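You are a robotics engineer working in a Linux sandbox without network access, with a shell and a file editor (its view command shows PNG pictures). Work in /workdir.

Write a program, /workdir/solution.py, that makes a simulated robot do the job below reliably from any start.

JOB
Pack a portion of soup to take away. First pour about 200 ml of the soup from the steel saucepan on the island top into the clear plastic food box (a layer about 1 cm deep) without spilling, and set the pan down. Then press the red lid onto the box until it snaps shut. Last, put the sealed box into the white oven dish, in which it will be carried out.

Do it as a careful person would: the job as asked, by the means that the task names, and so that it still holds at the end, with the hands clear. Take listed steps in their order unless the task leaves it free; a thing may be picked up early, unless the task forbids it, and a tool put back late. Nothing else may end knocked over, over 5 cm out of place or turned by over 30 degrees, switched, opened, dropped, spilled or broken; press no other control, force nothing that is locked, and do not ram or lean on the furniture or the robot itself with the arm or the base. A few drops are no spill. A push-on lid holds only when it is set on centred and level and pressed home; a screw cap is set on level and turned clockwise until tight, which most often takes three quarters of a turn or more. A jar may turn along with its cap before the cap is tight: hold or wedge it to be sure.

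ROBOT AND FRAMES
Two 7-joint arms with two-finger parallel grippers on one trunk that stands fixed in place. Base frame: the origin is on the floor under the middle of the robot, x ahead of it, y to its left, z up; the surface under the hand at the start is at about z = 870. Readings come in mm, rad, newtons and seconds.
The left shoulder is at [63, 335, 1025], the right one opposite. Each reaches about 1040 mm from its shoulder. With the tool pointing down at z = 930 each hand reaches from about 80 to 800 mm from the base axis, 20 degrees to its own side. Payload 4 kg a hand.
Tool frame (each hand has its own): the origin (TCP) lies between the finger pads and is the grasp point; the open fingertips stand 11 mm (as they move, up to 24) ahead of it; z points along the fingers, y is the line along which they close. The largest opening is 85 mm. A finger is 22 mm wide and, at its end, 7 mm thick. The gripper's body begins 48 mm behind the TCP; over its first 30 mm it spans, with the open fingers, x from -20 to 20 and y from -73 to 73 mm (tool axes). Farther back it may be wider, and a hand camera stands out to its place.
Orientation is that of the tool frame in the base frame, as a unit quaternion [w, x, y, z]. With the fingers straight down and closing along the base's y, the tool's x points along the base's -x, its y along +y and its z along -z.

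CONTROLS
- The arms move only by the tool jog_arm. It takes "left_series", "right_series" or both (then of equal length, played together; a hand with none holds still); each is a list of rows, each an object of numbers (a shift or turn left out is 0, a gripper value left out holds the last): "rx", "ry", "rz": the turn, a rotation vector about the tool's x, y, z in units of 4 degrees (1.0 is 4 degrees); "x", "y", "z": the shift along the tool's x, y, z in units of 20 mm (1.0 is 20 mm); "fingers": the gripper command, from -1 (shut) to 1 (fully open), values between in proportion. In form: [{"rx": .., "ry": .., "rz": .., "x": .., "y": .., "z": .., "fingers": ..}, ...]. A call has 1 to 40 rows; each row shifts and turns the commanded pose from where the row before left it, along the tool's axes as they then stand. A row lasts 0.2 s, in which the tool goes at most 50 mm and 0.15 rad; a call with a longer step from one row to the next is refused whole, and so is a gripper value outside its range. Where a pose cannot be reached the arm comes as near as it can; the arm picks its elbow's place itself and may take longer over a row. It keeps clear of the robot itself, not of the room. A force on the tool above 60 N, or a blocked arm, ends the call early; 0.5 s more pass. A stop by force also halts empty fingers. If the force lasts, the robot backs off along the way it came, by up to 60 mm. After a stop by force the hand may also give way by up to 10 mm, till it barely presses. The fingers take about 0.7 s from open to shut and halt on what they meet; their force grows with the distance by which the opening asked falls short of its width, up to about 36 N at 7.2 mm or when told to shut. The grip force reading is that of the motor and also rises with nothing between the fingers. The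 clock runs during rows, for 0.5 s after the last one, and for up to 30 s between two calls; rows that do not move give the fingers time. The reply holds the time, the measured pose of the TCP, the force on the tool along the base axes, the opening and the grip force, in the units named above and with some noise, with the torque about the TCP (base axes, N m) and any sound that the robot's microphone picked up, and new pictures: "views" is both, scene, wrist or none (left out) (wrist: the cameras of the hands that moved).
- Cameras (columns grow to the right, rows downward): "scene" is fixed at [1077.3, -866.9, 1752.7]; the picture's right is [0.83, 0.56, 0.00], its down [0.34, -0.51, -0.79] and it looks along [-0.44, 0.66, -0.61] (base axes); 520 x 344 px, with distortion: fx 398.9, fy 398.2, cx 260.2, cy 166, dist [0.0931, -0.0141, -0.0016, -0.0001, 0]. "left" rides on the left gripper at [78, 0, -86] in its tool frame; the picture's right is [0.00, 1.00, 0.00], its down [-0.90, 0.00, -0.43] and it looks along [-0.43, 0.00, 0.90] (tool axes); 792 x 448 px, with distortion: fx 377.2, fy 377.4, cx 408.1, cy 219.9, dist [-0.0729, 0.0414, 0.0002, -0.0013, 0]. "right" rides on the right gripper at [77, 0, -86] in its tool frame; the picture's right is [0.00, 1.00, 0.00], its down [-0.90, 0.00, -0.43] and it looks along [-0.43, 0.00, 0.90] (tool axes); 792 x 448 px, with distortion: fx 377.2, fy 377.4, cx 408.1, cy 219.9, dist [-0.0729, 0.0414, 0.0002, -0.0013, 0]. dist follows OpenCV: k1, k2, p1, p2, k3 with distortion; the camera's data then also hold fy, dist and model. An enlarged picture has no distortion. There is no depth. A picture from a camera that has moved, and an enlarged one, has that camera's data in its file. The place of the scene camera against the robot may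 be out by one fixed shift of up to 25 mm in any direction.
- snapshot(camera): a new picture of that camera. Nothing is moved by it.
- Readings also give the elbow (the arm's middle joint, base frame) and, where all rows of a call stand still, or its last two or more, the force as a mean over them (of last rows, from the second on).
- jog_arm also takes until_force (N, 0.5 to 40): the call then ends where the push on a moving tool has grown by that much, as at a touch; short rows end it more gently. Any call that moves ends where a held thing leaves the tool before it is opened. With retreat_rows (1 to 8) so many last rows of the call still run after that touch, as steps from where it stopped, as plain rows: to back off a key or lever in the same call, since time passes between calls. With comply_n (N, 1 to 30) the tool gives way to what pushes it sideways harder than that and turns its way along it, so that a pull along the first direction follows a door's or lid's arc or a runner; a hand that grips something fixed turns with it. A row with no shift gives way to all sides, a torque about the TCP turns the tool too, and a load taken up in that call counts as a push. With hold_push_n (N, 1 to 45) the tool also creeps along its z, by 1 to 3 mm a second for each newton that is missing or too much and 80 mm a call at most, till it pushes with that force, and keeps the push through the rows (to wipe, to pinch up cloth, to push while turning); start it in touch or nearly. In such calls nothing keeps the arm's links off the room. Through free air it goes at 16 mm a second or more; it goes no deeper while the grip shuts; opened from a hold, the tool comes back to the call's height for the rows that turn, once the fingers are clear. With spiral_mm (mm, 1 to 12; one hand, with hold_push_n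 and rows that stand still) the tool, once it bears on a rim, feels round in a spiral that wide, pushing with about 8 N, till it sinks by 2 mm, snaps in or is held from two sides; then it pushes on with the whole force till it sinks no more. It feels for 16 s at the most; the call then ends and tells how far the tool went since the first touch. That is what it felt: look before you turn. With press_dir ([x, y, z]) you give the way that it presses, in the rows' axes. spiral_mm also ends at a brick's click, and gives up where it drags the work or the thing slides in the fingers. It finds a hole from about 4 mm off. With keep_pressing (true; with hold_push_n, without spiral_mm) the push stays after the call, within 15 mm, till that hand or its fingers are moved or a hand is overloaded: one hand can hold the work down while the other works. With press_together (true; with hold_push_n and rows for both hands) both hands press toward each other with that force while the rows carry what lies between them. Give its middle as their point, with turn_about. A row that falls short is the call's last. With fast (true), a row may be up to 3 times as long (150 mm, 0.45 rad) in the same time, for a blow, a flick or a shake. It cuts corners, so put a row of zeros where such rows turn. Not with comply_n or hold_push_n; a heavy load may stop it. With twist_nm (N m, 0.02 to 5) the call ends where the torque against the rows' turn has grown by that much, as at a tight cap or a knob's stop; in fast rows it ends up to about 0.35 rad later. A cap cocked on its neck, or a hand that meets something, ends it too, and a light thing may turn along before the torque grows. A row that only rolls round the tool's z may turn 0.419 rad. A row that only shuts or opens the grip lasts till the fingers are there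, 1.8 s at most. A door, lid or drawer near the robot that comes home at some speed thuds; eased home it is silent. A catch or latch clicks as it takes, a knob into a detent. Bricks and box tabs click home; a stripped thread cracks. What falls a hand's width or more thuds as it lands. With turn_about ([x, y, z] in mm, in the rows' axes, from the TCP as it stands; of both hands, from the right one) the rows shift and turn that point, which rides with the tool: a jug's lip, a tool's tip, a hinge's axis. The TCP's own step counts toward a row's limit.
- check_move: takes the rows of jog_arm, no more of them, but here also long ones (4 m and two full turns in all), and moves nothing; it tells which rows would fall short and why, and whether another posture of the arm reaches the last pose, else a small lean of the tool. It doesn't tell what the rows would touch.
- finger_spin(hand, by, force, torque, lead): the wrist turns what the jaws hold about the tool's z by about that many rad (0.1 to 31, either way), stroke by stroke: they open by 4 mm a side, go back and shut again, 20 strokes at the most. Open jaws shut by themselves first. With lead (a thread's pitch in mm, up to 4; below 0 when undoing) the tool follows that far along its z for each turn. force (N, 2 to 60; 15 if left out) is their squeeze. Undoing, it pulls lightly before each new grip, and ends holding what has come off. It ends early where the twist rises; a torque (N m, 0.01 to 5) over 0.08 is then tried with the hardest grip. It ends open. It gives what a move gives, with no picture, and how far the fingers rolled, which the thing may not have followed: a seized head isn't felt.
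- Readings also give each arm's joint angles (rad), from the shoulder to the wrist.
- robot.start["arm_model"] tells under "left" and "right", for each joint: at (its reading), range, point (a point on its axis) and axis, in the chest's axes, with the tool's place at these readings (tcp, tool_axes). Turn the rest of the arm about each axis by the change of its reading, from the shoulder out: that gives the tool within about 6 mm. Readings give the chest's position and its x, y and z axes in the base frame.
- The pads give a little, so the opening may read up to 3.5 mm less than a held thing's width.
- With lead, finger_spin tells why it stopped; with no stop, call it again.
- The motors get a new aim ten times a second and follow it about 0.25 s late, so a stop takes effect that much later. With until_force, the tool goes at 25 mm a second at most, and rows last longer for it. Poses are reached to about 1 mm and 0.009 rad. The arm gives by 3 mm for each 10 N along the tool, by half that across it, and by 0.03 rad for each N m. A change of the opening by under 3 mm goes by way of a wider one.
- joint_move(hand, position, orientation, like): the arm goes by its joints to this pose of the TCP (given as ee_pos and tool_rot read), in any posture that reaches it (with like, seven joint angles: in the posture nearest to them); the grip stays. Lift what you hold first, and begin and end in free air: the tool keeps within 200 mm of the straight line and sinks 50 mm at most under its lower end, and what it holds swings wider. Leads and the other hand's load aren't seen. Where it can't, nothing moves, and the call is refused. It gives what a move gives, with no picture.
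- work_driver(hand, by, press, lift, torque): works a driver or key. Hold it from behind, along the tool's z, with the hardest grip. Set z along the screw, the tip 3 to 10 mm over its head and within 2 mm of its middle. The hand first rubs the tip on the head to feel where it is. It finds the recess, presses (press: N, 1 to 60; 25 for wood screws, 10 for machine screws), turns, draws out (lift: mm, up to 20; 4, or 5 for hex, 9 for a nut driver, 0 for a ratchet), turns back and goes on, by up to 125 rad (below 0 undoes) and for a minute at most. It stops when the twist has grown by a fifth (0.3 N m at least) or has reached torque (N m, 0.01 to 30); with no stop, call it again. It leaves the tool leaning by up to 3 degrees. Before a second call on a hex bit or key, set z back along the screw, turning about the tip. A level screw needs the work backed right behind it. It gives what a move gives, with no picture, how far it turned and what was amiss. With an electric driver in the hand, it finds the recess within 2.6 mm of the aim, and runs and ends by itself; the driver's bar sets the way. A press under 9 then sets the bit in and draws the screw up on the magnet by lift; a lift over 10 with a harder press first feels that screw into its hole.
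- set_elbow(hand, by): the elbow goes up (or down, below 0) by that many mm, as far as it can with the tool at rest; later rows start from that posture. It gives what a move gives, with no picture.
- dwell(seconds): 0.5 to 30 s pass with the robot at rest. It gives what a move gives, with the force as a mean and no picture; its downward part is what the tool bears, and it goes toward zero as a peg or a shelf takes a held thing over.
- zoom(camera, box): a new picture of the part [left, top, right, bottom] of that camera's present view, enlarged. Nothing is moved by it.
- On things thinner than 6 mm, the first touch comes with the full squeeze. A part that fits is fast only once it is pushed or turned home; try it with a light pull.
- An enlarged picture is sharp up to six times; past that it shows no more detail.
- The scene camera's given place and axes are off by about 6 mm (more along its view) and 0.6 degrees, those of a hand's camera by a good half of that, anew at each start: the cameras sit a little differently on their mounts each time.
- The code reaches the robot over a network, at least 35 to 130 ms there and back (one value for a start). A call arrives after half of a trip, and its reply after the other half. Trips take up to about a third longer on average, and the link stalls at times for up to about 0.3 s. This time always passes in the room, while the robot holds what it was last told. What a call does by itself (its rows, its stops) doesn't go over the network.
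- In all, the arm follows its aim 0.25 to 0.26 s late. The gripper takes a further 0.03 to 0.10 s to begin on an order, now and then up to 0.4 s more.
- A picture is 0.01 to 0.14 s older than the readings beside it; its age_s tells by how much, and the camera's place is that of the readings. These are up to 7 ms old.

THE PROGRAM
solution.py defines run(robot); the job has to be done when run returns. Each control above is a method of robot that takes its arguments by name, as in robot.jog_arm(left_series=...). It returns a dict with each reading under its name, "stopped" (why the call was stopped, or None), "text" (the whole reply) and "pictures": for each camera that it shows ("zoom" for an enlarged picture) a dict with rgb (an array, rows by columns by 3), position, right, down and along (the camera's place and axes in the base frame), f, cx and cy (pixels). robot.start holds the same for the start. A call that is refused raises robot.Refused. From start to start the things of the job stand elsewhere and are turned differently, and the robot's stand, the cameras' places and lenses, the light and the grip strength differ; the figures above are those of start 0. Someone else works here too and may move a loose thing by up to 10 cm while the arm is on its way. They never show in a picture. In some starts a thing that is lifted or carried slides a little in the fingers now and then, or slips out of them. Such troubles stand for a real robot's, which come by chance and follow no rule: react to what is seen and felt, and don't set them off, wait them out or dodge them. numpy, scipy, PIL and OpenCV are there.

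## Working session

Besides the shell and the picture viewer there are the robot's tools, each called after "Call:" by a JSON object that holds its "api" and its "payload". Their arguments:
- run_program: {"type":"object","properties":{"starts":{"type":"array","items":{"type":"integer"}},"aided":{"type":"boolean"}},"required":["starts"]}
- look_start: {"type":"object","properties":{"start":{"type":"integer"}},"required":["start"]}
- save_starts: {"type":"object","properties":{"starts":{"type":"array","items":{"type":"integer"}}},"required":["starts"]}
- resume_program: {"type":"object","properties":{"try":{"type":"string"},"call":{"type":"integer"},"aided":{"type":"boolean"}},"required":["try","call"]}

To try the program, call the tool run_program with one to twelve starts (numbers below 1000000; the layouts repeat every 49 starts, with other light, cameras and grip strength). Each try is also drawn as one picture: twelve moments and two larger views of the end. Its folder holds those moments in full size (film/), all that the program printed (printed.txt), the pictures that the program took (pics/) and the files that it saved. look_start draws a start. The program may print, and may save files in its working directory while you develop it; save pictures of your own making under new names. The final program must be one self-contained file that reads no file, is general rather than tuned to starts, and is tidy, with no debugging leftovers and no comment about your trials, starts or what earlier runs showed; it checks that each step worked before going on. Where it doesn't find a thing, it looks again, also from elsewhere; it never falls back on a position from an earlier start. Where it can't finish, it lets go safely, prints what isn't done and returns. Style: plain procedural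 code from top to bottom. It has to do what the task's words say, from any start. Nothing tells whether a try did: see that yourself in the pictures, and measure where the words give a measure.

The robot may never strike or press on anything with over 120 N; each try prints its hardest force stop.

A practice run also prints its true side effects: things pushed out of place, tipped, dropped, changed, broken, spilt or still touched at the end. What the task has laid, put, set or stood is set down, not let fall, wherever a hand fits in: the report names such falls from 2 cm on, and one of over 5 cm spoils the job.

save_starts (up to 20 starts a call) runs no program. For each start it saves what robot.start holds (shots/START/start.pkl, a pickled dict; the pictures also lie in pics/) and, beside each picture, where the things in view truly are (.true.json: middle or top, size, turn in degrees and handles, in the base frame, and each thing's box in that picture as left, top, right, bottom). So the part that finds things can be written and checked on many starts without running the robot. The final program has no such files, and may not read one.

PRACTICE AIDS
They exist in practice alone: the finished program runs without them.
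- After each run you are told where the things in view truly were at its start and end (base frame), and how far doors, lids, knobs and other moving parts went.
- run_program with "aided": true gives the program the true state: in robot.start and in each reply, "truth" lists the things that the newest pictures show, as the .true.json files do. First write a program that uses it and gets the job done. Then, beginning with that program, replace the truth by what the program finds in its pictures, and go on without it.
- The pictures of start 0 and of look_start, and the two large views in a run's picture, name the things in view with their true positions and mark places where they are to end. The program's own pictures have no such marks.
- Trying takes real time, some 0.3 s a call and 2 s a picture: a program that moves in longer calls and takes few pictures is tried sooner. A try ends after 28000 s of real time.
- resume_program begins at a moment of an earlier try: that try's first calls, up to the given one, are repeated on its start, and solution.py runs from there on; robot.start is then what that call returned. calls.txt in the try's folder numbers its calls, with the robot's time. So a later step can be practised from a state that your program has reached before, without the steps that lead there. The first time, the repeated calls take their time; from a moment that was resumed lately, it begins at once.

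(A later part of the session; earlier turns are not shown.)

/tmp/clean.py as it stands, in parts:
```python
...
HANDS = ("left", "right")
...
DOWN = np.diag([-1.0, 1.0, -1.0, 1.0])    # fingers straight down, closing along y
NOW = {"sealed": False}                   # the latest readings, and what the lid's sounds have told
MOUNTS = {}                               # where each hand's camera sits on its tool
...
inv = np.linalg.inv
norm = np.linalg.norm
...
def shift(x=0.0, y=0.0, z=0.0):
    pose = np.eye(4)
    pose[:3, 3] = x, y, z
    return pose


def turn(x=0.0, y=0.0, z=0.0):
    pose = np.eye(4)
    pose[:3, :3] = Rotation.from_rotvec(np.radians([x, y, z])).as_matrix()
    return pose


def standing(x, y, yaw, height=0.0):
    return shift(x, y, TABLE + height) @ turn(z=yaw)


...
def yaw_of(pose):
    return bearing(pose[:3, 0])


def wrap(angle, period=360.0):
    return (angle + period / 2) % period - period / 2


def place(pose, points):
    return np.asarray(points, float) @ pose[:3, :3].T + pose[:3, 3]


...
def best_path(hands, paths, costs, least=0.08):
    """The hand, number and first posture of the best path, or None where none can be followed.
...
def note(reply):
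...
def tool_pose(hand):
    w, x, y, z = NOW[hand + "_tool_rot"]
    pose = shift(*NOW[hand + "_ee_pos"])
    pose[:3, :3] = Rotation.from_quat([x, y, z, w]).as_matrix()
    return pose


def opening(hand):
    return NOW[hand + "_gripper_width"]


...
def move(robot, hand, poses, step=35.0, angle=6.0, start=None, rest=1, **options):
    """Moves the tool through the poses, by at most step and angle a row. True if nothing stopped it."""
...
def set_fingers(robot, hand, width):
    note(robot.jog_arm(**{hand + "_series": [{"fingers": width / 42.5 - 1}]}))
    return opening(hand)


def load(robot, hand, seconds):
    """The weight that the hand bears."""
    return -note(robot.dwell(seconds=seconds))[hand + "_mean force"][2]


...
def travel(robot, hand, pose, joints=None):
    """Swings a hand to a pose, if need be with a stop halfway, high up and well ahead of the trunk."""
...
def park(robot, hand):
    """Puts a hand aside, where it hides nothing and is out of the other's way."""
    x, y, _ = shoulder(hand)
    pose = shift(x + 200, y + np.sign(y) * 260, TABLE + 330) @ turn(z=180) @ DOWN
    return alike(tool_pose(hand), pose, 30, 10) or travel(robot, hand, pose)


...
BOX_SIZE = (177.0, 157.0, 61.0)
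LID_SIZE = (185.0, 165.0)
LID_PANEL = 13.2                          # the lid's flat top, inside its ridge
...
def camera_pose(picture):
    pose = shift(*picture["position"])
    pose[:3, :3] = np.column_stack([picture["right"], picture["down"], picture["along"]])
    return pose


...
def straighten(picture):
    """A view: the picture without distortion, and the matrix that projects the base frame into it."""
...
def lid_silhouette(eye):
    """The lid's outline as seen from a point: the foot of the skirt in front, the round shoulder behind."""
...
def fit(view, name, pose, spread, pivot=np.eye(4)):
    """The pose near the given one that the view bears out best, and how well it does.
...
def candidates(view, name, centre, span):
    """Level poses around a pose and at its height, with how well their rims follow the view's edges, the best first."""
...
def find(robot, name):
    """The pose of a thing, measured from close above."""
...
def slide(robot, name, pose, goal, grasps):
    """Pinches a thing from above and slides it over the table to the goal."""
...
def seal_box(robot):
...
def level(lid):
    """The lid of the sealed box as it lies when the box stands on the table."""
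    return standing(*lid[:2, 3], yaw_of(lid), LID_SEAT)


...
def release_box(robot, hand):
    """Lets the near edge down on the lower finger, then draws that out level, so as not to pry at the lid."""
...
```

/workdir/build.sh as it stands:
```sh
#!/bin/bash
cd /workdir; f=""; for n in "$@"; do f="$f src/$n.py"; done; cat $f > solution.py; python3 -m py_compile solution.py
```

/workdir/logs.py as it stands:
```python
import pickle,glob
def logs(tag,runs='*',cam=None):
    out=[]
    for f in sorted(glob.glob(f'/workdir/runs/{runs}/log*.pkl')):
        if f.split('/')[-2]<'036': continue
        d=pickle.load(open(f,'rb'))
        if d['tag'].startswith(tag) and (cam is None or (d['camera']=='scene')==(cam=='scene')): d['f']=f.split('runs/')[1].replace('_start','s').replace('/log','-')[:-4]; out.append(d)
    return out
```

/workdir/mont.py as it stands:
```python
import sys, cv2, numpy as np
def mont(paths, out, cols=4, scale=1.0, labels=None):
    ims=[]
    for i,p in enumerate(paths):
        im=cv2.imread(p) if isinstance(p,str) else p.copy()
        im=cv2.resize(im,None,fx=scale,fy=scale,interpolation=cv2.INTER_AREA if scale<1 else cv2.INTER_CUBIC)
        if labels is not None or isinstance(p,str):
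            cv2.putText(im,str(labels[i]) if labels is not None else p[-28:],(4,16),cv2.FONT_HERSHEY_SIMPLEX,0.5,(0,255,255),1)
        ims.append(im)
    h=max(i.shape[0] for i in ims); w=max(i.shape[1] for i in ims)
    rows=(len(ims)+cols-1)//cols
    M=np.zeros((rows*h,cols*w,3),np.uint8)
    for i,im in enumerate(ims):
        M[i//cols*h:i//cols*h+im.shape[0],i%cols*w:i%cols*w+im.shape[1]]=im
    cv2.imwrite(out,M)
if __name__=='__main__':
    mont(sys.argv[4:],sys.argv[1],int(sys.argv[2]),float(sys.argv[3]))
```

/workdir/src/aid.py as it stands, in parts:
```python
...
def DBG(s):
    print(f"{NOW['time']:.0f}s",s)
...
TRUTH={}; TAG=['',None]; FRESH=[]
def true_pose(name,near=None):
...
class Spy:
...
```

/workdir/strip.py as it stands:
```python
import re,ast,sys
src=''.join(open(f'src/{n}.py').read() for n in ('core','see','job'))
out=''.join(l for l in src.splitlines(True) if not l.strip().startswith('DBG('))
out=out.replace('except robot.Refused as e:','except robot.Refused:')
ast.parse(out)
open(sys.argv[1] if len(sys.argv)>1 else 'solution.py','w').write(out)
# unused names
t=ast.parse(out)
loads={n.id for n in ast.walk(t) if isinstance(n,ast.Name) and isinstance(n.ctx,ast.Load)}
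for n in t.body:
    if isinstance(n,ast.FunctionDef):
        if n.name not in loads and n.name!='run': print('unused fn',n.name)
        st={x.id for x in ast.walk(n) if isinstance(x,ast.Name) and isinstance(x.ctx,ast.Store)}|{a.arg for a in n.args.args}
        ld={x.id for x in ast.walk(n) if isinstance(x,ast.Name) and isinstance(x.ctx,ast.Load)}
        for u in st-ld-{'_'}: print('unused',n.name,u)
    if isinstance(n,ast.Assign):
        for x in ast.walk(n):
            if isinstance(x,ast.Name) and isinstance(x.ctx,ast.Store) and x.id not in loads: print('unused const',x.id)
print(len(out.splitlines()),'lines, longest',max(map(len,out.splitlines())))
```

```bash
cd /workdir; for s in 12 25 45; do echo == $s; grep -v "cand \|view \|measure" runs/048_start$s/printed.txt | cut -c1-170 | head -60; done
```

```text
== 12
16s found pan [ 520.4 -295.7  870. ] 71 #2 err [-0.  -0.4 -0.5] rot [0.  0.  0.2]
24s found box [497.7  86.1 870. ] 102 #4 err [0.1 0.3 0. ] rot [ 0.   0.  -0.2]
32s found lid [390.6 320.2 875.7] 0 #6 err [0.1 0.2 1.2] rot [0.6 1.1 0. ]
40s found dish [867.4 -77.8 870. ] 26 #8 err [ 0.5 -2.2  0. ] rot [ 0.   0.  -0.5]
40s draw box [-60.6 -35. ]
40s slide box right grasp 2
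54s pinch at -10.5
61s slid w 8.6 F [1.0, 0.9, 1.4] None
68s found pan [ 519.8 -296.4  870. ] 71 #10 err [-0.9 -0.1 -0.5] rot [0.  0.  0.5]
75s found box [436.9  48.4 870. ] 102 #11 err [0.4 0.  0. ] rot [ 0.  0. -0.]
75s plan right heading 111 pan yaw 71 swivel 40 [-0.1  0.3  0.6  1.6 -0.7  1.6  2.1]
75s scene mark None
91s pan touched at 0.2
100s   pan w 20.1 g 13.4 of 18.1 F [-0.1, -0.1, -12.3] None
104s   pan w 20.1 g 13.7 of 18.1 F [0.0, 0.3, -12.4] None
104s scene box None
111s   pan w 20.1 g 13.7 of 18.1 F [0.8, 0.9, -13.1] None
111s scene box None
111s #15 err [-1.2 -2.2  0.5] rot [ 0.4  0.8 -1.1] clearance 99
122s    tilt 35.0 poured -0.08 w 20.1 g 13.6
124s    tilt 37.0 poured -0.17 w 20.1 g 13.9
126s    tilt 39.0 poured 0.15 w 20.1 g 14.5
128s    tilt 41.0 poured 0.25 w 20.1 g 13.9
131s    tilt 43.0 poured 0.43 w 20.1 g 13.7
133s    tilt 44.9 poured 1.01 w 20.1 g 13.4
134s    tilt 46.1 poured 1.49 w 20.1 g 13.6
136s    tilt 46.6 poured 1.46 w 20.1 g 14.3
138s    tilt 47.2 poured 1.66 w 20.1 g 14.6
140s    tilt 47.6 poured 1.73 w 20.4 g 13.8
142s    tilt 48.0 poured 1.96 w 20.4 g 13.6
146s   pan w 20.4 g 13.1 of 18.1 F [0.0, 0.8, -10.2] None
151s dosed 2.18 #16 err [-1.  -1.5  1.5] rot [ 0.4  0.3 -0.8] clearance 98
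158s   pan w 20.4 g 13.3 of 18.1 F [1.0, -1.0, -10.0] None
167s pan low, load 9.9; down 925.9 [-0.5, -1.1, -6.5]
181s found lid [390.5 319.9 875.5] -0 #17 err [-0.  -0.1  1. ] rot [ 1.   0.8 -0.3]
184s found box [436.8  48.6 870. ] 102 #18 err [0.7 0.1 0. ] rot [0. 0. 0.]
184s lid plan left [ 0.1  0.   0.3  1.8 -0.   1.3  0.2]
198s pinch at -2.2
220s     held lid q 0.71
220s    hold lid change [-2.7 -1.3  0.3] [-0.5 -1.7 -1.1] #22 err [-3.1 -0.8  0.6] rot [ 3.7  3.2 -1. ]
227s lid height 52.3 tcp 959.3
248s HEARD snap
248s press from 959.0
251s pressed to 958.7 F [-3.3, 2.7, 14.6]
257s found lid [446.9  59.2 922.5] 103 #23 err [-0.  -0.9  0. ] rot [ 0.5 -0.7 -0.8]
266s found dish [867.5 -77.3 870. ] 26 #24 err [ 0.8 -1.8  0. ] rot [ 0.   0.  -0.3]
266s arrange box [0. 0.] twist 60
266s slide lid left grasp 3
284s pinch at -1.1
291s slid w 12.0 F [1.3, -0.6, 3.1] None
297s found lid [446.2  61.8 922.2] 164 #26 err [-0.3  0.1 -0.3] rot [ 0.1 -0.6  0.5]
307s found dish [867.6 -77.9 870. ] 26 #27 err [ 0.6 -2.4  0. ] rot [ 0.   0.  -0.4]
307s pack plan left goal [ 0. -2.] -0 [-0.4  0.6 -0.2  1.5 -0.8  1.6  0.6]
330s clamped 20.7
334s     held lid q 0.74
334s    hold lid change [ 3.8 -1.7  1.6] [-1.4 -0.7  1. ] #30 err [-0.1  0.2 -0.5] rot [-1.3 -0.6  1.2]
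334s box weight 3.81 w 20.1 [0.33, -0.07, -0.01] sag [-1.4 -0.7  1. ]
344s     held lid q 0.78
344s    hold lid change [-0.1 -0.4 -0.3] [0.2 0.1 0. ] #31 err [-0.8 -0.5 -0.2] rot [0.  0.7 0.8]
344s carried True None w 20.1
== 25
15s found pan [ 468.9 -680.1  870. ] -167 #2 err [ 1.7  3.5 -0.5] rot [0.  0.  0.9]
31s found box [ 548.5 -240.8  870. ] 100 #6 err [-1.8 -0.2  0. ] rot [ 0.   0.  -0.4]
31s twist pan by 100
31s slide pan right grasp 3
45s pinch at -9.9
58s slid w 8.8 F [0.8, -0.3, 5.9] None
70s found pan [ 466.7 -679.4  870. ] -69 #8 err [ 1.7 -3.7 -0.5] rot [ 0.   0.  -1.7]
73s found box [ 548.6 -240.4  870. ] 100 #9 err [-1.5 -0.3  0. ] rot [ 0.   0.  -0.3]
73s plan right heading -69 pan yaw -69 swivel 0 [-0.2  0.1  0.1  1.9  0.6  0.9 -1.2]
73s scene mark None
87s pan touched at 0.0
98s   pan w 20.3 g 26.0 of 26.0 F [-0.8, 0.0, -11.9] None
100s   pan w 20.3 g 26.1 of 26.0 F [0.5, 0.6, -12.4] None
100s scene box None
111s   pan w 20.3 g 26.2 of 26.0 F [-0.1, -0.1, -11.8] None
111s scene box None
111s #13 err [-0.1 -1.5  1. ] rot [ 0.4  0.2 -0.7] clearance 100
123s    tilt 35.0 poured 0.05 w 20.3 g 25.7
125s    tilt 37.0 poured 0.22 w 20.3 g 25.6
128s    tilt 39.0 poured 0.21 w 20.3 g 25.9
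130s    tilt 41.0 poured 0.30 w 20.3 g 26.6
132s    tilt 43.0 poured 0.78 w 20.3 g 25.7
134s    tilt 44.5 poured 1.33 w 20.3 g 25.9
136s    tilt 45.2 poured 1.30 w 20.3 g 26.0
138s    tilt 46.0 poured 1.42 w 20.3 g 25.9
140s    tilt 46.7 poured 1.77 w 20.3 g 25.9
142s    tilt 47.1 poured 2.00 w 20.3 g 26.2
145s   pan w 20.3 g 25.9 of 26.0 F [-0.5, -0.5, -10.6] None
151s dosed 1.98 #14 err [-1.4 -0.6  0.2] rot [-0.3  0.6 -0.1] clearance 99
162s   pan w 20.3 g 26.4 of 26.0 F [-0.2, 0.3, -9.3] None
171s pan low, load 9.3; down 925.3 [-0.1, -0.4, -2.5]
187s found lid [444.8 219.9 875.1] -1 #16 err [ 4.3 -0.1  0.3] rot [ 0.4  1.6 -0.6]
194s found box [ 548.5 -240.8  870. ] 100 #17 err [-1.9 -0.2  0. ] rot [ 0.   0.  -0.2]
194s lid plan right [ 0.9  0.8 -0.1  0.7  0.1  1.7 -0.9]
209s pinch at -5.2
225s     held lid q 0.75
225s    hold lid change [-1.7  1.9  0.5] [-0.5 -0.2 -0.3] #21 err [-6.6  2.8  2.1] rot [ 3.8  4.3 -0.3]
233s lid height 52.6 tcp 959.4
249s press from 958.7
252s HEARD snap
252s pressed to 957.7 F [-3.0, -0.6, 13.2]
262s found lid [ 538.7 -252.2  926.1] 99 #22 err [-2.3 -0.3  5.6] rot [-0.6 -0.1 -0.5]
272s found dish [847.6 -29.6 870. ] 10 #24 err [-2.6 -1.2  0. ] rot [0. 0. 0.]
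272s arrange box [0. 0.] twist -60
272s slide lid right grasp 1
287s pinch at -3.9
294s slid w 11.7 F [-1.0, 0.2, 0.8] None
300s found lid [ 543.2 -252.1  926. ] 40 #26 err [-0.5 -2.4  5.5] rot [ 0.6 -0.1  0.2]
304s found dish [848.5 -29.  870. ] 10 #27 err [-1.7 -0.8  0. ] rot [ 0.  0. -0.]
304s pack plan left goal [30.  0.] 90 [ 0.6  0.3 -0.4  2.  -0.5 -0.3 -1. ]
327s clamped 20.5
332s     held lid q 0.74
332s    hold lid change [ 3.7 -2.   0.9] [-0.9 -0.4  0.7] #30 err [ 3.  -1.  -0.8] rot [-0.6 -0.5  1.2]
332s box weight 3.69 w 20.5 [0.23, 0.22, -0.02] sag [-0.9 -0.4  0.7]
340s     held lid q 0.66
340s    hold lid change [ 0.8 -1.9 -0.9] [ 0.2 -0.4  0.2] #31 err [ 3.5 -2.1 -0.5] rot [-0.2 -0.   0.8]
340s carried True None w 20.5
352s box touched at -1.5 stopped in row 3 (left hand): the force on the tool changed by as much as was asked; the commanded pose now lies on the row's line, as far along 
359s released F [4.8, 0.8, 6.2] None
376s found lid [884.6 -29.1 932.9] 99 #32 err [-2.1 -0.3  6.4] rot [0.  0.1 0. ]
== 45
15s found pan [ 660.1 -434.2  870. ] 114 #2 err [ 1.5  1.4 -0.5] rot [0.  0.  1.7]
23s found box [627.8 192.5 870. ] 143 #4 err [-3.2 -0.5  0. ] rot [ 0.  0. -0.]
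34s found lid [342.  268.7 884.1] 0 #7 err [ 2.  -1.3  9.5] rot [1.1 0.7 0.1]
43s found dish [976.3  62.3 870. ] 34 #9 err [ 7.4 -2.2  0. ] rot [0. 0. 0.]
43s draw box [-110.  -190.5]
43s slide box left grasp 0
58s pinch at -10.4
70s slid w 6.9 F [0.3, 1.5, 3.7] None
82s found pan [ 659.3 -434.4  870. ] 114 #11 err [ 1.5  2.2 -0.5] rot [0.  0.  1.7]
91s found box [511.8  -0.9 870. ] 143 #12 err [-3.3 -0.2  0. ] rot [0.  0.  0.3]
91s twist pan by -80
91s slide pan right grasp 13
108s pinch at -10.5
115s slid w 6.6 F [-0.1, 0.3, 1.9] None
122s found pan [ 662.6 -426.8  870. ] 37 #14 err [-1.4  1.2 -0.5] rot [ 0.   0.  -0.6]
131s found box [511.5  -1.  870. ] 143 #15 err [-3.2  0.1  0. ] rot [0.  0.  0.3]
131s plan right heading 117 pan yaw 37 swivel 0 [-0.2  0.4  0.6  1.5 -0.8  1.3  1.6]
131s scene mark None
146s pan touched at 0.1
156s   pan w 20.7 g 22.7 of 23.3 F [0.3, -0.4, -12.9] None
159s   pan w 20.7 g 22.7 of 23.3 F [0.3, 0.4, -12.0] None
159s scene box None
168s   pan w 20.7 g 23.0 of 23.3 F [-0.3, -0.2, -12.4] None
168s scene box None
168s #19 err [ 0.3 -1.3 -0.1] rot [-0.6  0.3  0.3] clearance 100
180s    tilt 35.0 poured 0.05 w 20.7 g 22.3
182s    tilt 37.0 poured 0.03 w 20.7 g 23.0
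184s    tilt 39.0 poured 0.08 w 20.7 g 22.9
186s    tilt 41.0 poured 0.29 w 20.7 g 22.9
189s    tilt 43.0 poured 0.74 w 20.7 g 22.8
191s    tilt 44.5 poured 1.03 w 20.7 g 22.9
193s    tilt 45.7 poured 1.58 w 20.7 g 22.5
195s    tilt 46.1 poured 1.62 w 20.7 g 23.1
197s    tilt 46.5 poured 1.74 w 20.7 g 22.3
199s    tilt 46.9 poured 1.87 w 20.7 g 22.8
201s    tilt 47.3 poured 2.04 w 20.7 g 22.6
204s   pan w 20.7 g 22.8 of 23.3 F [0.1, 0.6, -9.7] None
210s dosed 1.98 #20 err [-0.8 -1.9  0.7] rot [-0.1  0.1 -0.2] clearance 97
218s   pan w 20.7 g 22.5 of 23.3 F [-0.9, -0.7, -10.0] None
228s pan low, load 9.9; down 924.6 [0.2, 1.3, -4.0]
239s found lid [342.  269.  884.4] 0 #21 err [ 2.1 -1.   9.8] rot [1.  1.2 0. ]
245s found box [512.5  -1.4 870. ] 143 #22 err [-4.2 -0.2  0. ] rot [0.  0.  0.2]
245s lid plan right [ 0.9  0.7 -0.5  0.8  0.4  1.7 -1.2]
266s pinch at -5.4
281s     held lid q 0.81
281s    hold lid change [-0.1  3.   0.5] [-0.2  2.3  1. ] #26 err [-2.8  3.7  1. ] rot [4.2 6.6 1.1]
288s lid height 58.3 tcp 964.8
294s     held lid q 0.82
294s    hold lid change [-0.3  0.3 -0.9] [ 0.9  3.8 -0.2] #28 err [-2.4  3.8  2.3] rot [5.  8.7 0.7]
302s lid height 58.5 tcp 964.7
308s     held lid q 0.82
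308s    hold lid change [-0.9 -1.3  2.8] [-2.   5.4  0.1] #30 err [-3.7  2.4  2.7] rot [ 2.4 10.   0.5]
315s lid height 55.2 tcp 960.8
330s HEARD snap
330s press from 959.1
333s pressed to 958.7 F [-2.8, -1.5, 14.3]
341s found lid [524.  -41.7 925.3] 145 #31 err [ 0.2 -0.2  2.8] rot [ 0.4  0.1 -0.2]
350s found dish [975.3  63.1 870. ] 34 #32 err [ 7. -1.  0.] rot [0.  0.  0.1]
350s pack plan left goal [-30.  -2.] 0 [-0.1  1.2 -0.8  0.4 -0.3  1.9  0.1]
365s clamped 20.6
```

```bash
cd /workdir
cat src/x4.py; cat > src/x5.py <<'E'

def eg(alpha, flip=0, short=False, dz=0):
    w = (12*np.sin(np.radians(alpha)) + (29 if short else 17)*np.cos(np.radians(alpha)))
    return shift(0, LID_SIZE[0 if short else 1] / 2 - 12, 17+dz) @ turn(x=alpha-90) @ DOWN @ shift(0, w/2, -13.9) @ turn(z=flip)

def lid_true(robot, near):
    robot.snapshot(camera='right')
    return true_pose('lid', near), TRUTH['lid']['tilt']

def trial(robot, lid, alpha, push, dz, two, flip, short=False):
    g = eg(alpha, flip, short, dz)
    set_fingers(robot, 'right', 55 if short else 45)
    move(robot, 'right', [lid @ shift(0, 30, 25) @ g, lid @ shift(y=30) @ g], step=20)
    q = turn(z=90) if short else np.eye(4)
    lid = lid_true(robot, lid @ inv(q))[0] @ q
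    move(robot, 'right', [lid @ shift(y=30) @ g, lid @ shift(y=-push) @ g], step=5, rest=2)
    if two:
        set_fingers(robot, 'right', 37 if short else 26)
        move(robot, 'right', [lid @ shift(y=-push-two) @ g], step=2, rest=2)
    w = set_fingers(robot, 'right', 0); gf = NOW['right_finger_force']
    base = tool_pose('right')
    l1, t1 = lid_true(robot, lid @ inv(q)); l1 = l1 @ q
    move(robot, 'right', [shift(z=40) @ base], step=5)
    w0 = load(robot, 'right', 2)
    top = shift(*place(l1, [0, 0, LID_PANEL + 40 + 24])) @ turn(z=90) @ DOWN
    move(robot, 'left', [shift(z=60) @ top, shift(z=5) @ top], step=20)
    out = []
    for k in range(9):
        move(robot, 'left', [shift(z=5 - 2 * (k + 1)) @ top], step=2, rest=7)
        out.append(f"{NOW['left_mean force'][2] + w0:.1f}/{norm(NOW['right_torque']):.2f}")
    DBG(f"T a {alpha} push {push} dz {dz} two {two} flip {flip} short {short}: w {w} g {gf} tcp {(inv(l1) @ base)[:3, 3]} tilt {t1} w0 {w0:.2f} | {' '.join(out)} w {opening('right')}")
    move(robot, 'left', [shift(z=90) @ top], step=20)
    move(robot, 'right', [shift(z=3) @ base], step=5)
    release_box(robot, 'right')
    return level(l1)

def run(robot):
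    robot = Spy(robot)
    note(robot.start)
    for hand in HANDS:
        MOUNTS[hand] = inv(tool_pose(hand)) @ camera_pose(robot.start["pictures"][hand])
    box = find(robot, 'box')
    grasps = [turn(z=side) @ shift(0, BOX_SIZE[side % 180 == 0] / 2 - 4, BOX_SIZE[2] + 8) @ turn(z=flip) @ DOWN
              for side in (0, 90, 180, 270) for flip in (0, 180)]
    yaw = yaw_of(box) + wrap(-yaw_of(box), 180)
    slide(robot, 'box', box, standing(470, -130, yaw), grasps)
    seal_box(robot)
    lid = level(find(robot, 'lid'))
    if lid[1, 1] > 0: lid = lid @ turn(z=180)
    park(robot, 'left'); set_fingers(robot, 'left', 0)
    found = best_path(['right'], [[lid @ shift(0, 30, 140) @ eg(27, f), lid @ eg(27, f), lid @ eg(12, f), lid @ shift(y=-120) @ eg(27, f)] for f in (0, 180)], [0, 0])
    flip = (0, 180)[found[1]]
    travel(robot, 'right', lid @ shift(0, 30, 140) @ eg(27, flip), found[2])
    travel(robot, 'left', shift(*place(lid, [0, -60, 220])) @ turn(z=90) @ DOWN)
    for v in [(27, 8, 0, 0), (27, 16, 2, 0), (27, 8, -3, 0), (27, 8, 0, 5), (20, 8, 0, 0), (12, 8, 0, 0), (33, 8, 0, 0), (27, 2, 0, 0), (40, 8, 0, 0), (33, 8, 0, 5)]:
        lid = trial(robot, lid, *v, flip)
        if not NOW['sealed']: break
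E
./build.sh core see job aid x5
```

```text
def report(robot,hand,s):
    r=robot.snapshot(camera=hand)
    t=true_pose('pan'); g=inv(t)@tool_pose(hand)
    DBG(f"{s}: w {opening(hand)} g {NOW[hand+'_finger_force']} F {NOW[hand+'_contact_force']} tcp {g[:3,3]} pitch {np.degrees(np.arctan2(-g[2,2],g[0,2])):.1f} clear {how_tipped(t)[2]:.0f} tilt {TRUTH['saucepan']['tilt']} {str(NOW['stopped'])[:60]}")
    return inv(g)
def run(robot):
    robot=Spy(robot); note(robot.start)
    for hand in HANDS:
        MOUNTS[hand] = inv(tool_pose(hand)) @ camera_pose(robot.start["pictures"][hand])
    for t in robot.start['truth']: TRUTH[t['name']]=t
    for pitch in PITCHES:
        pan=true_pose('pan'); p=standing(*pan[:2,3],yaw_of(pan))
        block=pan_grasp()@shift(-55,0,-80); b=shift(*block[:3,3])
        g=shift(121.5*(np.cos(np.radians(18.1))-np.cos(np.radians(pitch-32.9))))@b@turn(y=pitch-51)@inv(b)@pan_grasp()
        paths=[[shift(z=130)@p@g,p@g,tipped(p,24,30)@g]]
        hand,k,joints=best_path(HANDS,paths,np.zeros(1))
        DBG(f'pitch {pitch} {hand} {g[:3,3]}')
        if pitch==PITCHES[0]: hover(robot,hand,paths[k][0],joints,60)
        move(robot,hand,[shift(z=100)@p@g,shift(z=12)@p@g]); touch_down(robot,hand,32,2); set_fingers(robot,hand,36)
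        move(robot,hand,[shift(*p[:3,0]*18+UP*1)@tool_pose(hand)],step=2,rest=2); report(robot,hand,'pushed')
        set_fingers(robot,hand,0); hold=report(robot,hand,'shut')
        for tilt,c in ((20,0),(20,30)):
            move(robot,hand,[tipped(p,tilt,c)@inv(hold)],step=7,angle=2,rest=3); hold=report(robot,hand,f'{tilt} {c}')
            if opening(hand)<8: break
        for tilt in (20,20,8):
            if opening(hand)<8: break
            move(robot,hand,[shift(y=y)@tipped(p,tilt,30)@inv(hold) for y in (0,100,0,100,0)],step=15,angle=3); hold=report(robot,hand,f'carried {tilt}')
        if opening(hand)>8:
            move(robot,hand,[tipped(p,8,0)@inv(hold),p@inv(hold)],step=6,angle=2); report(robot,hand,'down')
        set_fingers(robot,hand,60); move(robot,hand,[shift(*p[:3,0]*-18+UP*3)@tool_pose(hand)],step=5); rise(robot,hand,220); robot.snapshot(camera=hand)
PITCHES=(63,57,63)
```

Call:
{"api": "run_program", "payload": {"starts": [21], "aided": true}}

```text
start 21: the program ran to its end; ended at 652 s after 317 calls; force stops 0; side effects: none; picture: runs/049_start21/film.png
truly, at the start (base frame, mm): saucepan middle [570.0, -653.0, 919.0], turned -154.0 degrees; food box middle [741.0, -214.0, 900.0], turned -180.0 degrees; oven dish middle [726.0, 125.0, 900.0], turned 83.0 degrees; lid middle [440.0, 270.0, 883.0], turned 180.0 degrees
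truly, at the end (base frame, mm): saucepan middle [570.0, -653.0, 919.0], turned -154.0 degrees; food box middle [452.0, -154.0, 900.0], turned 177.0 degrees; oven dish middle [726.0, 125.0, 900.0], turned 83.0 degrees; lid middle [452.0, -154.0, 929.0], turned 177.0 degrees
8] 0 #11 err [-1.4  4.8 -4.7] rot [-0.3 -0.   0.1]
183s T a 27 push 8 dz 0 two 0 flip 0 short False: w 20.5 g 22.9 tcp [ 0.2 89.  11.9] tilt 3 w0 1.83 | 1.8/0.16 1.9/0.14 1.8/0.17 3.4/0.33 3.9/0.35 4.7/0.38 3.8/0.30 3.1/0.28 2.8/0.20 w 19.6
191s hand on rim
195s released F [-0.4, 0.2, -0.2] None
234s T a 27 push 16 dz 2 two 0 flip 0 short False: w 20.6 g 22.4 tcp [ 1.4 89.4 15.2] tilt 0 w0 1.69 | 1.7/0.15 1.7/0.15 1.7/0.16 2.9/0.25 3.4/0.30 3.9/0.35 2.4/0.13 2.8/0.26 3.0/0.21 w 19.4
242s hand on rim
246s released F [0.0, -0.7, 1.2] None
284s T a 27 push 8 dz -3 two 0 flip 0 short False: w 20.0 g 22.6 tcp [-0.3 88.7 11.3] tilt 3 w0 1.67 | 1.8/0.17 1.5/0.13 1.6/0.15 1.6/0.16 2.0/0.21 3.7/0.38 3.7/0.31 3.7/0.28 3.7/0.32 w 19.8
292s hand on rim
296s released F [0.5, 0.4, 0.3] None
337s T a 27 push 8 dz 0 two 5 flip 0 short False: w 20.2 g 22.6 tcp [-0.5 89.  12. ] tilt 2 w0 1.58 | 1.7/0.14 1.2/0.15 1.8/0.16 2.9/0.28 3.9/0.34 3.6/0.32 3.5/0.29 3.4/0.30 2.7/0.22 w 19.5
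344s hand on rim
348s released F [0.1, 1.5, 1.3] None
386s T a 20 push 8 dz 0 two 0 flip 0 short False: w 20.0 g 23.0 tcp [ 0.2 91.7  9.9] tilt 3 w0 1.68 | 1.7/0.16 1.8/0.15 1.5/0.15 1.8/0.20 2.3/0.23 3.0/0.25 2.1/0.16 3.8/0.33 4.2/0.35 w 19.2
394s hand on rim
398s released F [0.2, 0.4, -0.6] None
436s T a 12 push 8 dz 0 two 0 flip 0 short False: w 18.4 g 22.3 tcp [-0.4 95.3 12.6] tilt 0 w0 1.69 | 1.7/0.14 1.5/0.16 1.9/0.15 1.6/0.16 1.7/0.15 1.5/0.16 1.6/0.15 1.5/0.13 2.0/0.22 w 16.8
443s hand on rim
448s released F [0.1, 0.2, 0.2] None
486s T a 33 push 8 dz 0 two 0 flip 0 short False: w 21.5 g 23.3 tcp [ 1.  86.7 16.2] tilt 0 w0 1.68 | 1.7/0.13 1.7/0.15 1.7/0.13 1.8/0.16 2.4/0.15 3.4/0.29 4.0/0.33 3.8/0.29 3.6/0.31 w 20.1
493s hand on rim
498s released F [0.3, -0.2, 1.8] None
536s T a 27 push 2 dz 0 two 0 flip 0 short False: w 20.4 g 22.8 tcp [-0.5 89.3 12. ] tilt 3 w0 1.70 | 1.6/0.13 1.8/0.13 2.0/0.19 3.7/0.36 4.2/0.34 4.1/0.32 3.6/0.30 3.3/0.27 3.2/0.28 w 19.6
543s hand on rim
548s released F [0.3, 1.1, 3.0] None
586s T a 40 push 8 dz 0 two 0 flip 0 short False: w 24.9 g 23.0 tcp [ 0.5 83.5 17.8] tilt 0 w0 1.55 | 1.6/0.11 1.6/0.18 1.6/0.16 1.7/0.17 1.5/0.16 1.6/0.14 1.3/0.16 1.4/0.17 1.5/0.13 w 20.5
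594s hand on rim
598s released F [0.7, -0.2, 1.3] None
639s T a 33 push 8 dz 0 two 5 flip 0 short False: w 21.3 g 22.2 tcp [-0.7 87.  16.4] tilt 0 w0 1.74 | 1.8/0.16 1.5/0.17 1.6/0.15 1.8/0.15 1.5/0.16 3.5/0.28 4.7/0.32 3.1/0.22 3.2/0.25 w 20.1
646s hand on rim
650s released F [-0.3, 1.3, 3.0] None
```

```bash
cd /workdir
cat vdev.py; for s in 12 25 45 21; do grep -B4 "scene mark" runs/048_start$s/printed.txt | cut -c1-120; done; python3 - <<'E'
exec(open('vdev.py').read())
L=logs('scene box','048*')
ims=[cv2.resize(d['pic']['rgb'],(400,300)) for d in L]
print([d['f'] for d in L], L[0]['pic']['rgb'].shape)
while len(ims)%4: ims.append(ims[0]*0)
cv2.imwrite('view/a.png',np.vstack([np.hstack(ims[i:i+4]) for i in range(0,len(ims),4)])[...,::-1])
E
```

```text
import pickle,glob,json,sys,time
exec(open('/workdir/src/core.py').read()); exec(open('/workdir/src/see.py').read())
from logs import logs
from mont import mont
np.set_printoptions(precision=1, suppress=True, linewidth=200)
TN={'pan':'saucepan','box':'food box','lid':'lid','dish':'oven dish'}
def truth(d,name,near=None):
    t=d['truth'][TN[name]]; c=np.array(t['centre'],float)
    if name=='pan':
        v=np.array(t['handles'][0])-c; u=v[:2]/norm(v[:2]); yaw=bearing(-u)
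        if t['tilt']<1: yaw=t['yaw']+180; tilt=0
        else: tilt=np.degrees(np.arctan2(v[2],norm(v[:2])))-18.2
        return shift(*c)@turn(z=yaw)@turn(y=tilt)@shift(83,0,-48.5)
    yaw=t['yaw']+180
    if near is not None: yaw=yaw_of(near)+wrap(yaw-yaw_of(near),180)
    if name=='lid':
        tilt=turn(y=-3.7 if abs(wrap(yaw-t['yaw']))>90 else 3.7) if c[2]<890 and t['tilt']>2 else np.eye(4)
        return shift(*c)@turn(z=yaw)@tilt@shift(z=-8.5)
    return standing(c[0],c[1],yaw)
def unroll(view,pose,tr,W=15,s=3):
    offs=np.arange(-W,W,1/s)
    n=len(tr); k=np.arange(0,n-1,0.125); P=np.stack([np.interp(k,np.arange(n),tr.reshape(n,6)[:,j]) for j in range(6)],1)
    pts=P[None,:,:3]+offs[::-1,None,None]*P[None,:,3:]
    M=view['projection']@pose
    im=np.nan_to_num(np.vstack([sample(view,view['image'],pose[None],p) for p in pts]))
    im=(im*1.35).clip(0,255).astype(np.uint8)[...,::-1].copy(); im[W*s,::12]=(0,255,0); im[-1]=0
    return im
def DBG(s): pass
75s plan right heading 111 pan yaw 71 swivel 40 [-0.1  0.3  0.6  1.6 -0.7  1.6  2.1]
75s     cand box s 0.76 q 0.19 [445.1  57.6 870. ]
75s     cand box s 0.63 q 0.04 [484.5   1.8 870. ]
75s     cand box s 0.56 q 0.06 [480.2  66.1 870. ]
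75s scene mark None
73s plan right heading -69 pan yaw -69 swivel 0 [-0.2  0.1  0.1  1.9  0.6  0.9 -1.2]
73s     cand box s 0.64 q 0.26 [ 580.8 -234.3  870. ]
73s     cand box s 0.53 q 0.07 [ 618.9 -241.6  870. ]
73s     cand box s 0.49 q 0.05 [ 627.5 -230.7  870. ]
73s scene mark None
131s plan right heading 117 pan yaw 37 swivel 0 [-0.2  0.4  0.6  1.5 -0.8  1.3  1.6]
131s     cand box s 0.70 q 0.09 [530.4   4.8 870. ]
131s     cand box s 0.66 q 0.15 [475.  47. 870.]
131s     cand box s 0.45 q 0.07 [387.6  86.1 870. ]
131s scene mark None
86s plan right heading 88 pan yaw 28 swivel 0 [-0.6  0.6  0.5  1.2 -0.8  1.4  1.6]
86s     cand box s 0.86 q 0.32 [ 639.9 -213.3  870. ]
86s     cand box s 0.73 q 0.16 [ 649.3 -221.4  870. ]
86s     cand box s 0.53 q 0.08 [ 649.2 -269.3  870. ]
86s scene mark [26.1 -2.9]
--
121s plan right heading 86 pan yaw 26 swivel 0 [-0.5  0.6  0.7  1.2 -0.9  1.5  1.6]
121s     cand box s 0.85 q 0.31 [ 640.  -213.2  870. ]
121s     cand box s 0.52 q 0.08 [ 649.3 -268.6  870. ]
121s     cand box s 0.39 q 0.03 [769.7  15.9 870. ]
121s scene mark [28.2 -1.1]
['048s12-012', '048s21-013', '048s21-018', '048s21-021', '048s21-022', '048s25-010', '048s45-016'] (347, 520, 3)
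```

View /workdir/view/a.png

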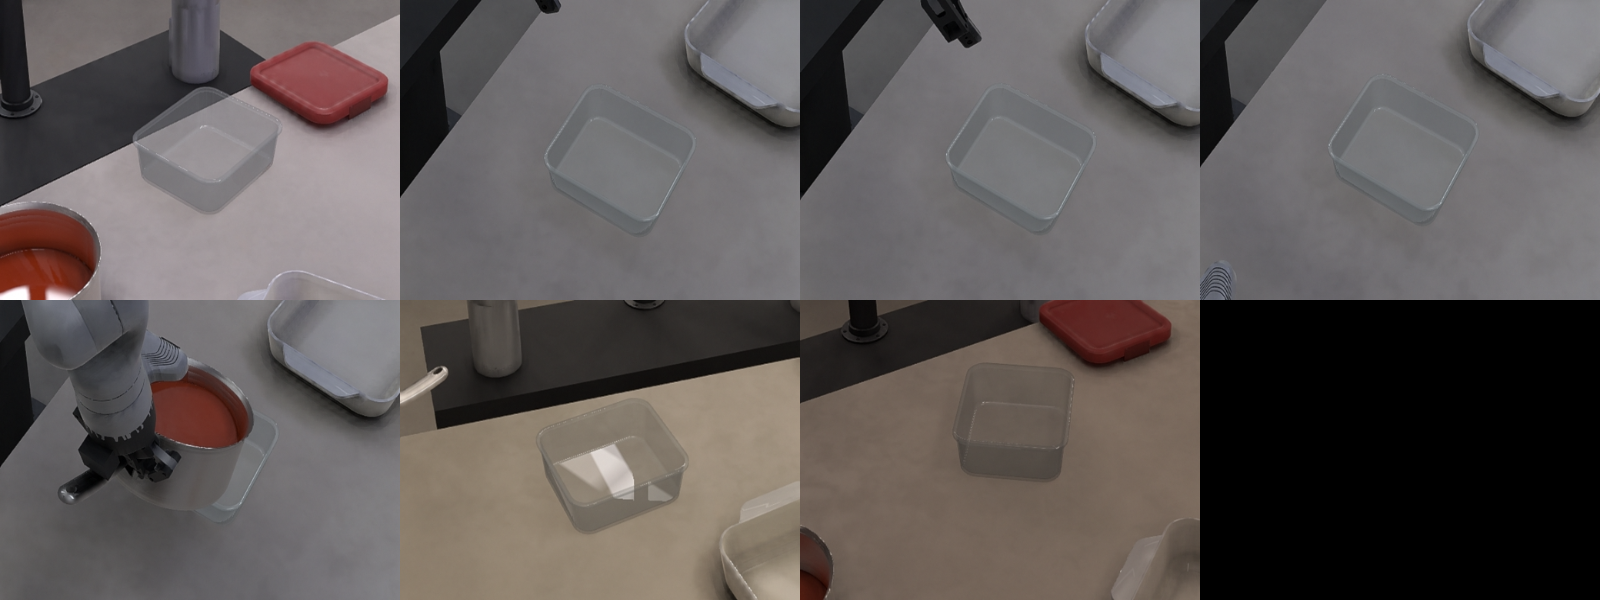

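```bash
cd /workdir; export MALLOC_TRIM_THRESHOLD_=1000000000 MALLOC_MMAP_THRESHOLD_=1000000000 OMP_NUM_THREADS=1 OPENBLAS_NUM_THREADS=1; grep -A28 "lid plan" runs/048_start45/printed.txt | cut -c1-150; grep -H "lid height" runs/0[34]*/printed.txt | cut -c1-80; python3 - <<'E'
exec(open('vdev.py').read())
for d in logs('scene box','04[48]*'):
    v=straighten(d['pic']); c=candidates(v,'box',d['guess'],250)
    print(d['f'],[(tuple((p-d['guess'])[:2,3].round().tolist()),round(float(s),2)) for p,s in c[:4]])
ims=[]
def draw(im,v,t,P,c):
    for q_ in (v['projection']@t@np.c_[P,np.ones(len(P))].T).T:
        if q_[2]>5: cv2.circle(im,tuple(np.int32(q_[:2]/q_[2])),1,c,-1)
for d in logs('held lid','048_start45'):
    v=straighten(d['pic']); t=d['truth']['lid']; print(d['f'],t['centre'],t['yaw'],t['tilt'],d['truth']['food box']['centre'],d['truth']['food box']['yaw'],place(inv(d['guess']),v['eye']))
    p,q=fit(v,'lid',d['guess'],[5, 5, 0.3, 1.5, 2, 2], shift(0, 76, LID_PANEL))
    im=v['image'].astype(np.uint8).copy(); draw(im,v,p,lid_silhouette(place(inv(p),v['eye']))[:,0],(255,255,0)); ims.append(cv2.resize(im,(660,480)))
cv2.imwrite('view/a.png',np.hstack(ims)[...,::-1])
E
```

```text
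245s lid plan right [ 0.9  0.7 -0.5  0.8  0.4  1.7 -1.2]
258s     measured lid q 0.80
258s   measure lid #23 err [-2.  -0.5  5.3] rot [ 0.4 -0.8  0.3]
260s     measured lid q 0.80
260s   measure lid #24 err [-2.4 -0.5  4.2] rot [ 0.7 -1.   0.1]
266s pinch at -5.4
278s   view left az 50 station (45, 460) cost 0.12
278s     measured box q 0.24
278s   measure box #25 err [ 2.2 -1.4  0. ] rot [0.  0.  0.3]
281s     held lid q 0.81
281s    hold lid change [-0.1  3.   0.5] [-0.2  2.3  1. ] #26 err [-2.8  3.7  1. ] rot [4.2 6.6 1.1]
288s lid height 58.3 tcp 964.8
291s     measured box q 0.15
291s   measure box #27 err [14.3 -2.9  0. ] rot [0.  0.  2.6]
294s     held lid q 0.82
294s    hold lid change [-0.3  0.3 -0.9] [ 0.9  3.8 -0.2] #28 err [-2.4  3.8  2.3] rot [5.  8.7 0.7]
302s lid height 58.5 tcp 964.7
304s     measured box q 0.22
304s   measure box #29 err [ 1.9 -1.   0. ] rot [0.  0.  0.2]
308s     held lid q 0.82
308s    hold lid change [-0.9 -1.3  2.8] [-2.   5.4  0.1] #30 err [-3.7  2.4  2.7] rot [ 2.4 10.   0.5]
315s lid height 55.2 tcp 960.8
330s HEARD snap
330s press from 959.1
333s pressed to 958.7 F [-2.8, -1.5, 14.3]
341s   view right az 0 station (80, 400) cost 0.00
341s     cand lid s 0.63 q 0.56 [548.5 -49.3 878.9]
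341s     cand lid s 0.63 q 0.56 [513.9 -25.1 879.5]
341s     cand lid s 0.55 q 0.43 [530.  -47.  900.9]
runs/036_start2/printed.txt:209s lid height 52.4 tcp 959.7
runs/036_start7/printed.txt:247s lid height 52.7 tcp 959.5
runs/038_start0/printed.txt:231s lid height 52.6 tcp 959.4
runs/038_start38/printed.txt:264s lid height 53.1 tcp 959.5
runs/038_start8/printed.txt:212s lid height 52.8 tcp 959.6
runs/039_start0/printed.txt:238s lid height 52.9 tcp 959.6
runs/039_start2/printed.txt:240s lid height 52.6 tcp 959.7
runs/040_start12/printed.txt:283s lid height 52.3 tcp 959.3
runs/040_start3/printed.txt:233s lid height 52.9 tcp 959.3
runs/040_start4/printed.txt:2032s lid height 53.0 tcp 959.6
runs/040_start6/printed.txt:274s lid height 53.4 tcp 959.8
runs/044_start12/printed.txt:219s lid height 52.5 tcp 959.6
runs/044_start16/printed.txt:179s lid height 52.8 tcp 959.6
runs/044_start21/printed.txt:349s lid height 52.5 tcp 959.5
runs/044_start4/printed.txt:186s lid height 53.2 tcp 959.8
runs/048_start12/printed.txt:227s lid height 52.3 tcp 959.3
runs/048_start21/printed.txt:268s lid height 53.1 tcp 962.0
runs/048_start25/printed.txt:233s lid height 52.6 tcp 959.4
runs/048_start45/printed.txt:288s lid height 58.3 tcp 964.8
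runs/048_start45/printed.txt:302s lid height 58.5 tcp 964.7
runs/048_start45/printed.txt:315s lid height 55.2 tcp 960.8
runs/049_start21/printed.txt:104s lid height 52.1 tcp 959.7
044s12-012 [((8.0, 8.0), 0.77), ((47.0, -46.0), 0.64), ((41.0, 11.0), 0.57), ((53.0, -148.0), 0.5)]
044s16-005 [((-4.0, -19.0), 0.76), ((23.0, -7.0), 0.75), ((41.0, 8.0), 0.64), ((-151.0, -103.0), 0.53)]
044s16-013 [((-4.0, -19.0), 0.77), ((23.0, -7.0), 0.75), ((41.0, 11.0), 0.64), ((-151.0, -103.0), 0.53)]
044s16-015 [((26.0, -10.0), 0.67), ((41.0, 8.0), 0.66), ((-1.0, -19.0), 0.65), ((56.0, 14.0), 0.49)]
044s21-013 [((29.0, -7.0), 0.85), ((44.0, -55.0), 0.5), ((32.0, -46.0), 0.46), ((-46.0, -7.0), 0.37)]
044s21-019 [((32.0, -4.0), 0.85), ((44.0, -16.0), 0.73), ((44.0, -55.0), 0.5), ((35.0, -46.0), 0.47)]
044s21-026 [((32.0, -4.0), 0.85), ((44.0, -16.0), 0.73), ((44.0, -55.0), 0.5), ((-43.0, -4.0), 0.37)]
044s21-027 [((32.0, -4.0), 0.83), ((44.0, -16.0), 0.71), ((44.0, -55.0), 0.54), ((-58.0, -157.0), 0.36)]
044s21-031 [((32.0, -4.0), 0.85), ((44.0, -16.0), 0.68), ((44.0, -55.0), 0.52), ((-142.0, 20.0), 0.34)]
044s21-039 [((32.0, -4.0), 0.84), ((44.0, -16.0), 0.71), ((44.0, -55.0), 0.52), ((-46.0, -7.0), 0.33)]
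044s21-041 [((41.0, -13.0), 0.46), ((-19.0, -7.0), 0.45), ((-55.0, 62.0), 0.45), ((-61.0, 47.0), 0.42)]
044s4-005 [((-31.0, -4.0), 0.68), ((-103.0, -1.0), 0.64), ((41.0, 38.0), 0.61), ((41.0, -1.0), 0.47)]
048s12-012 [((8.0, 8.0), 0.77), ((47.0, -46.0), 0.64), ((41.0, 14.0), 0.56), ((47.0, -28.0), 0.49)]
048s21-013 [((29.0, -7.0), 0.86), ((41.0, -58.0), 0.53), ((-109.0, -55.0), 0.36), ((-109.0, -31.0), 0.36)]
048s21-018 [((32.0, -4.0), 0.86), ((41.0, -55.0), 0.52), ((-106.0, 2.0), 0.39), ((-109.0, -55.0), 0.37)]
048s21-021 [((32.0, -4.0), 0.85), ((44.0, -55.0), 0.53), ((152.0, 227.0), 0.4), ((149.0, 209.0), 0.39)]
048s21-022 [((14.0, -22.0), 0.49), ((-16.0, 62.0), 0.47), ((26.0, -19.0), 0.46), ((29.0, 8.0), 0.43)]
048s25-010 [((29.0, 5.0), 0.64), ((68.0, -10.0), 0.53), ((77.0, 5.0), 0.49), ((-190.0, -148.0), 0.48)]
048s45-016 [((23.0, 5.0), 0.69), ((-46.0, 47.0), 0.66), ((38.0, 23.0), 0.5), ((-124.0, 86.0), 0.45)]
048s45-026 [507.0, 16.0, 964.0] 143.0 6 [509.0, 1.0, 900.0] -37.0 [ 213.7 -174.2  321.1]
048s45-028 [506.0, 9.0, 961.0] 145.0 9 [518.0, -21.0, 900.0] -37.0 [ 203.8 -195.1  323.3]
048s45-030 [524.0, -17.0, 964.0] 145.0 9 [524.0, -29.0, 900.0] -35.0 [ 237.8 -202.8  326.7]
```

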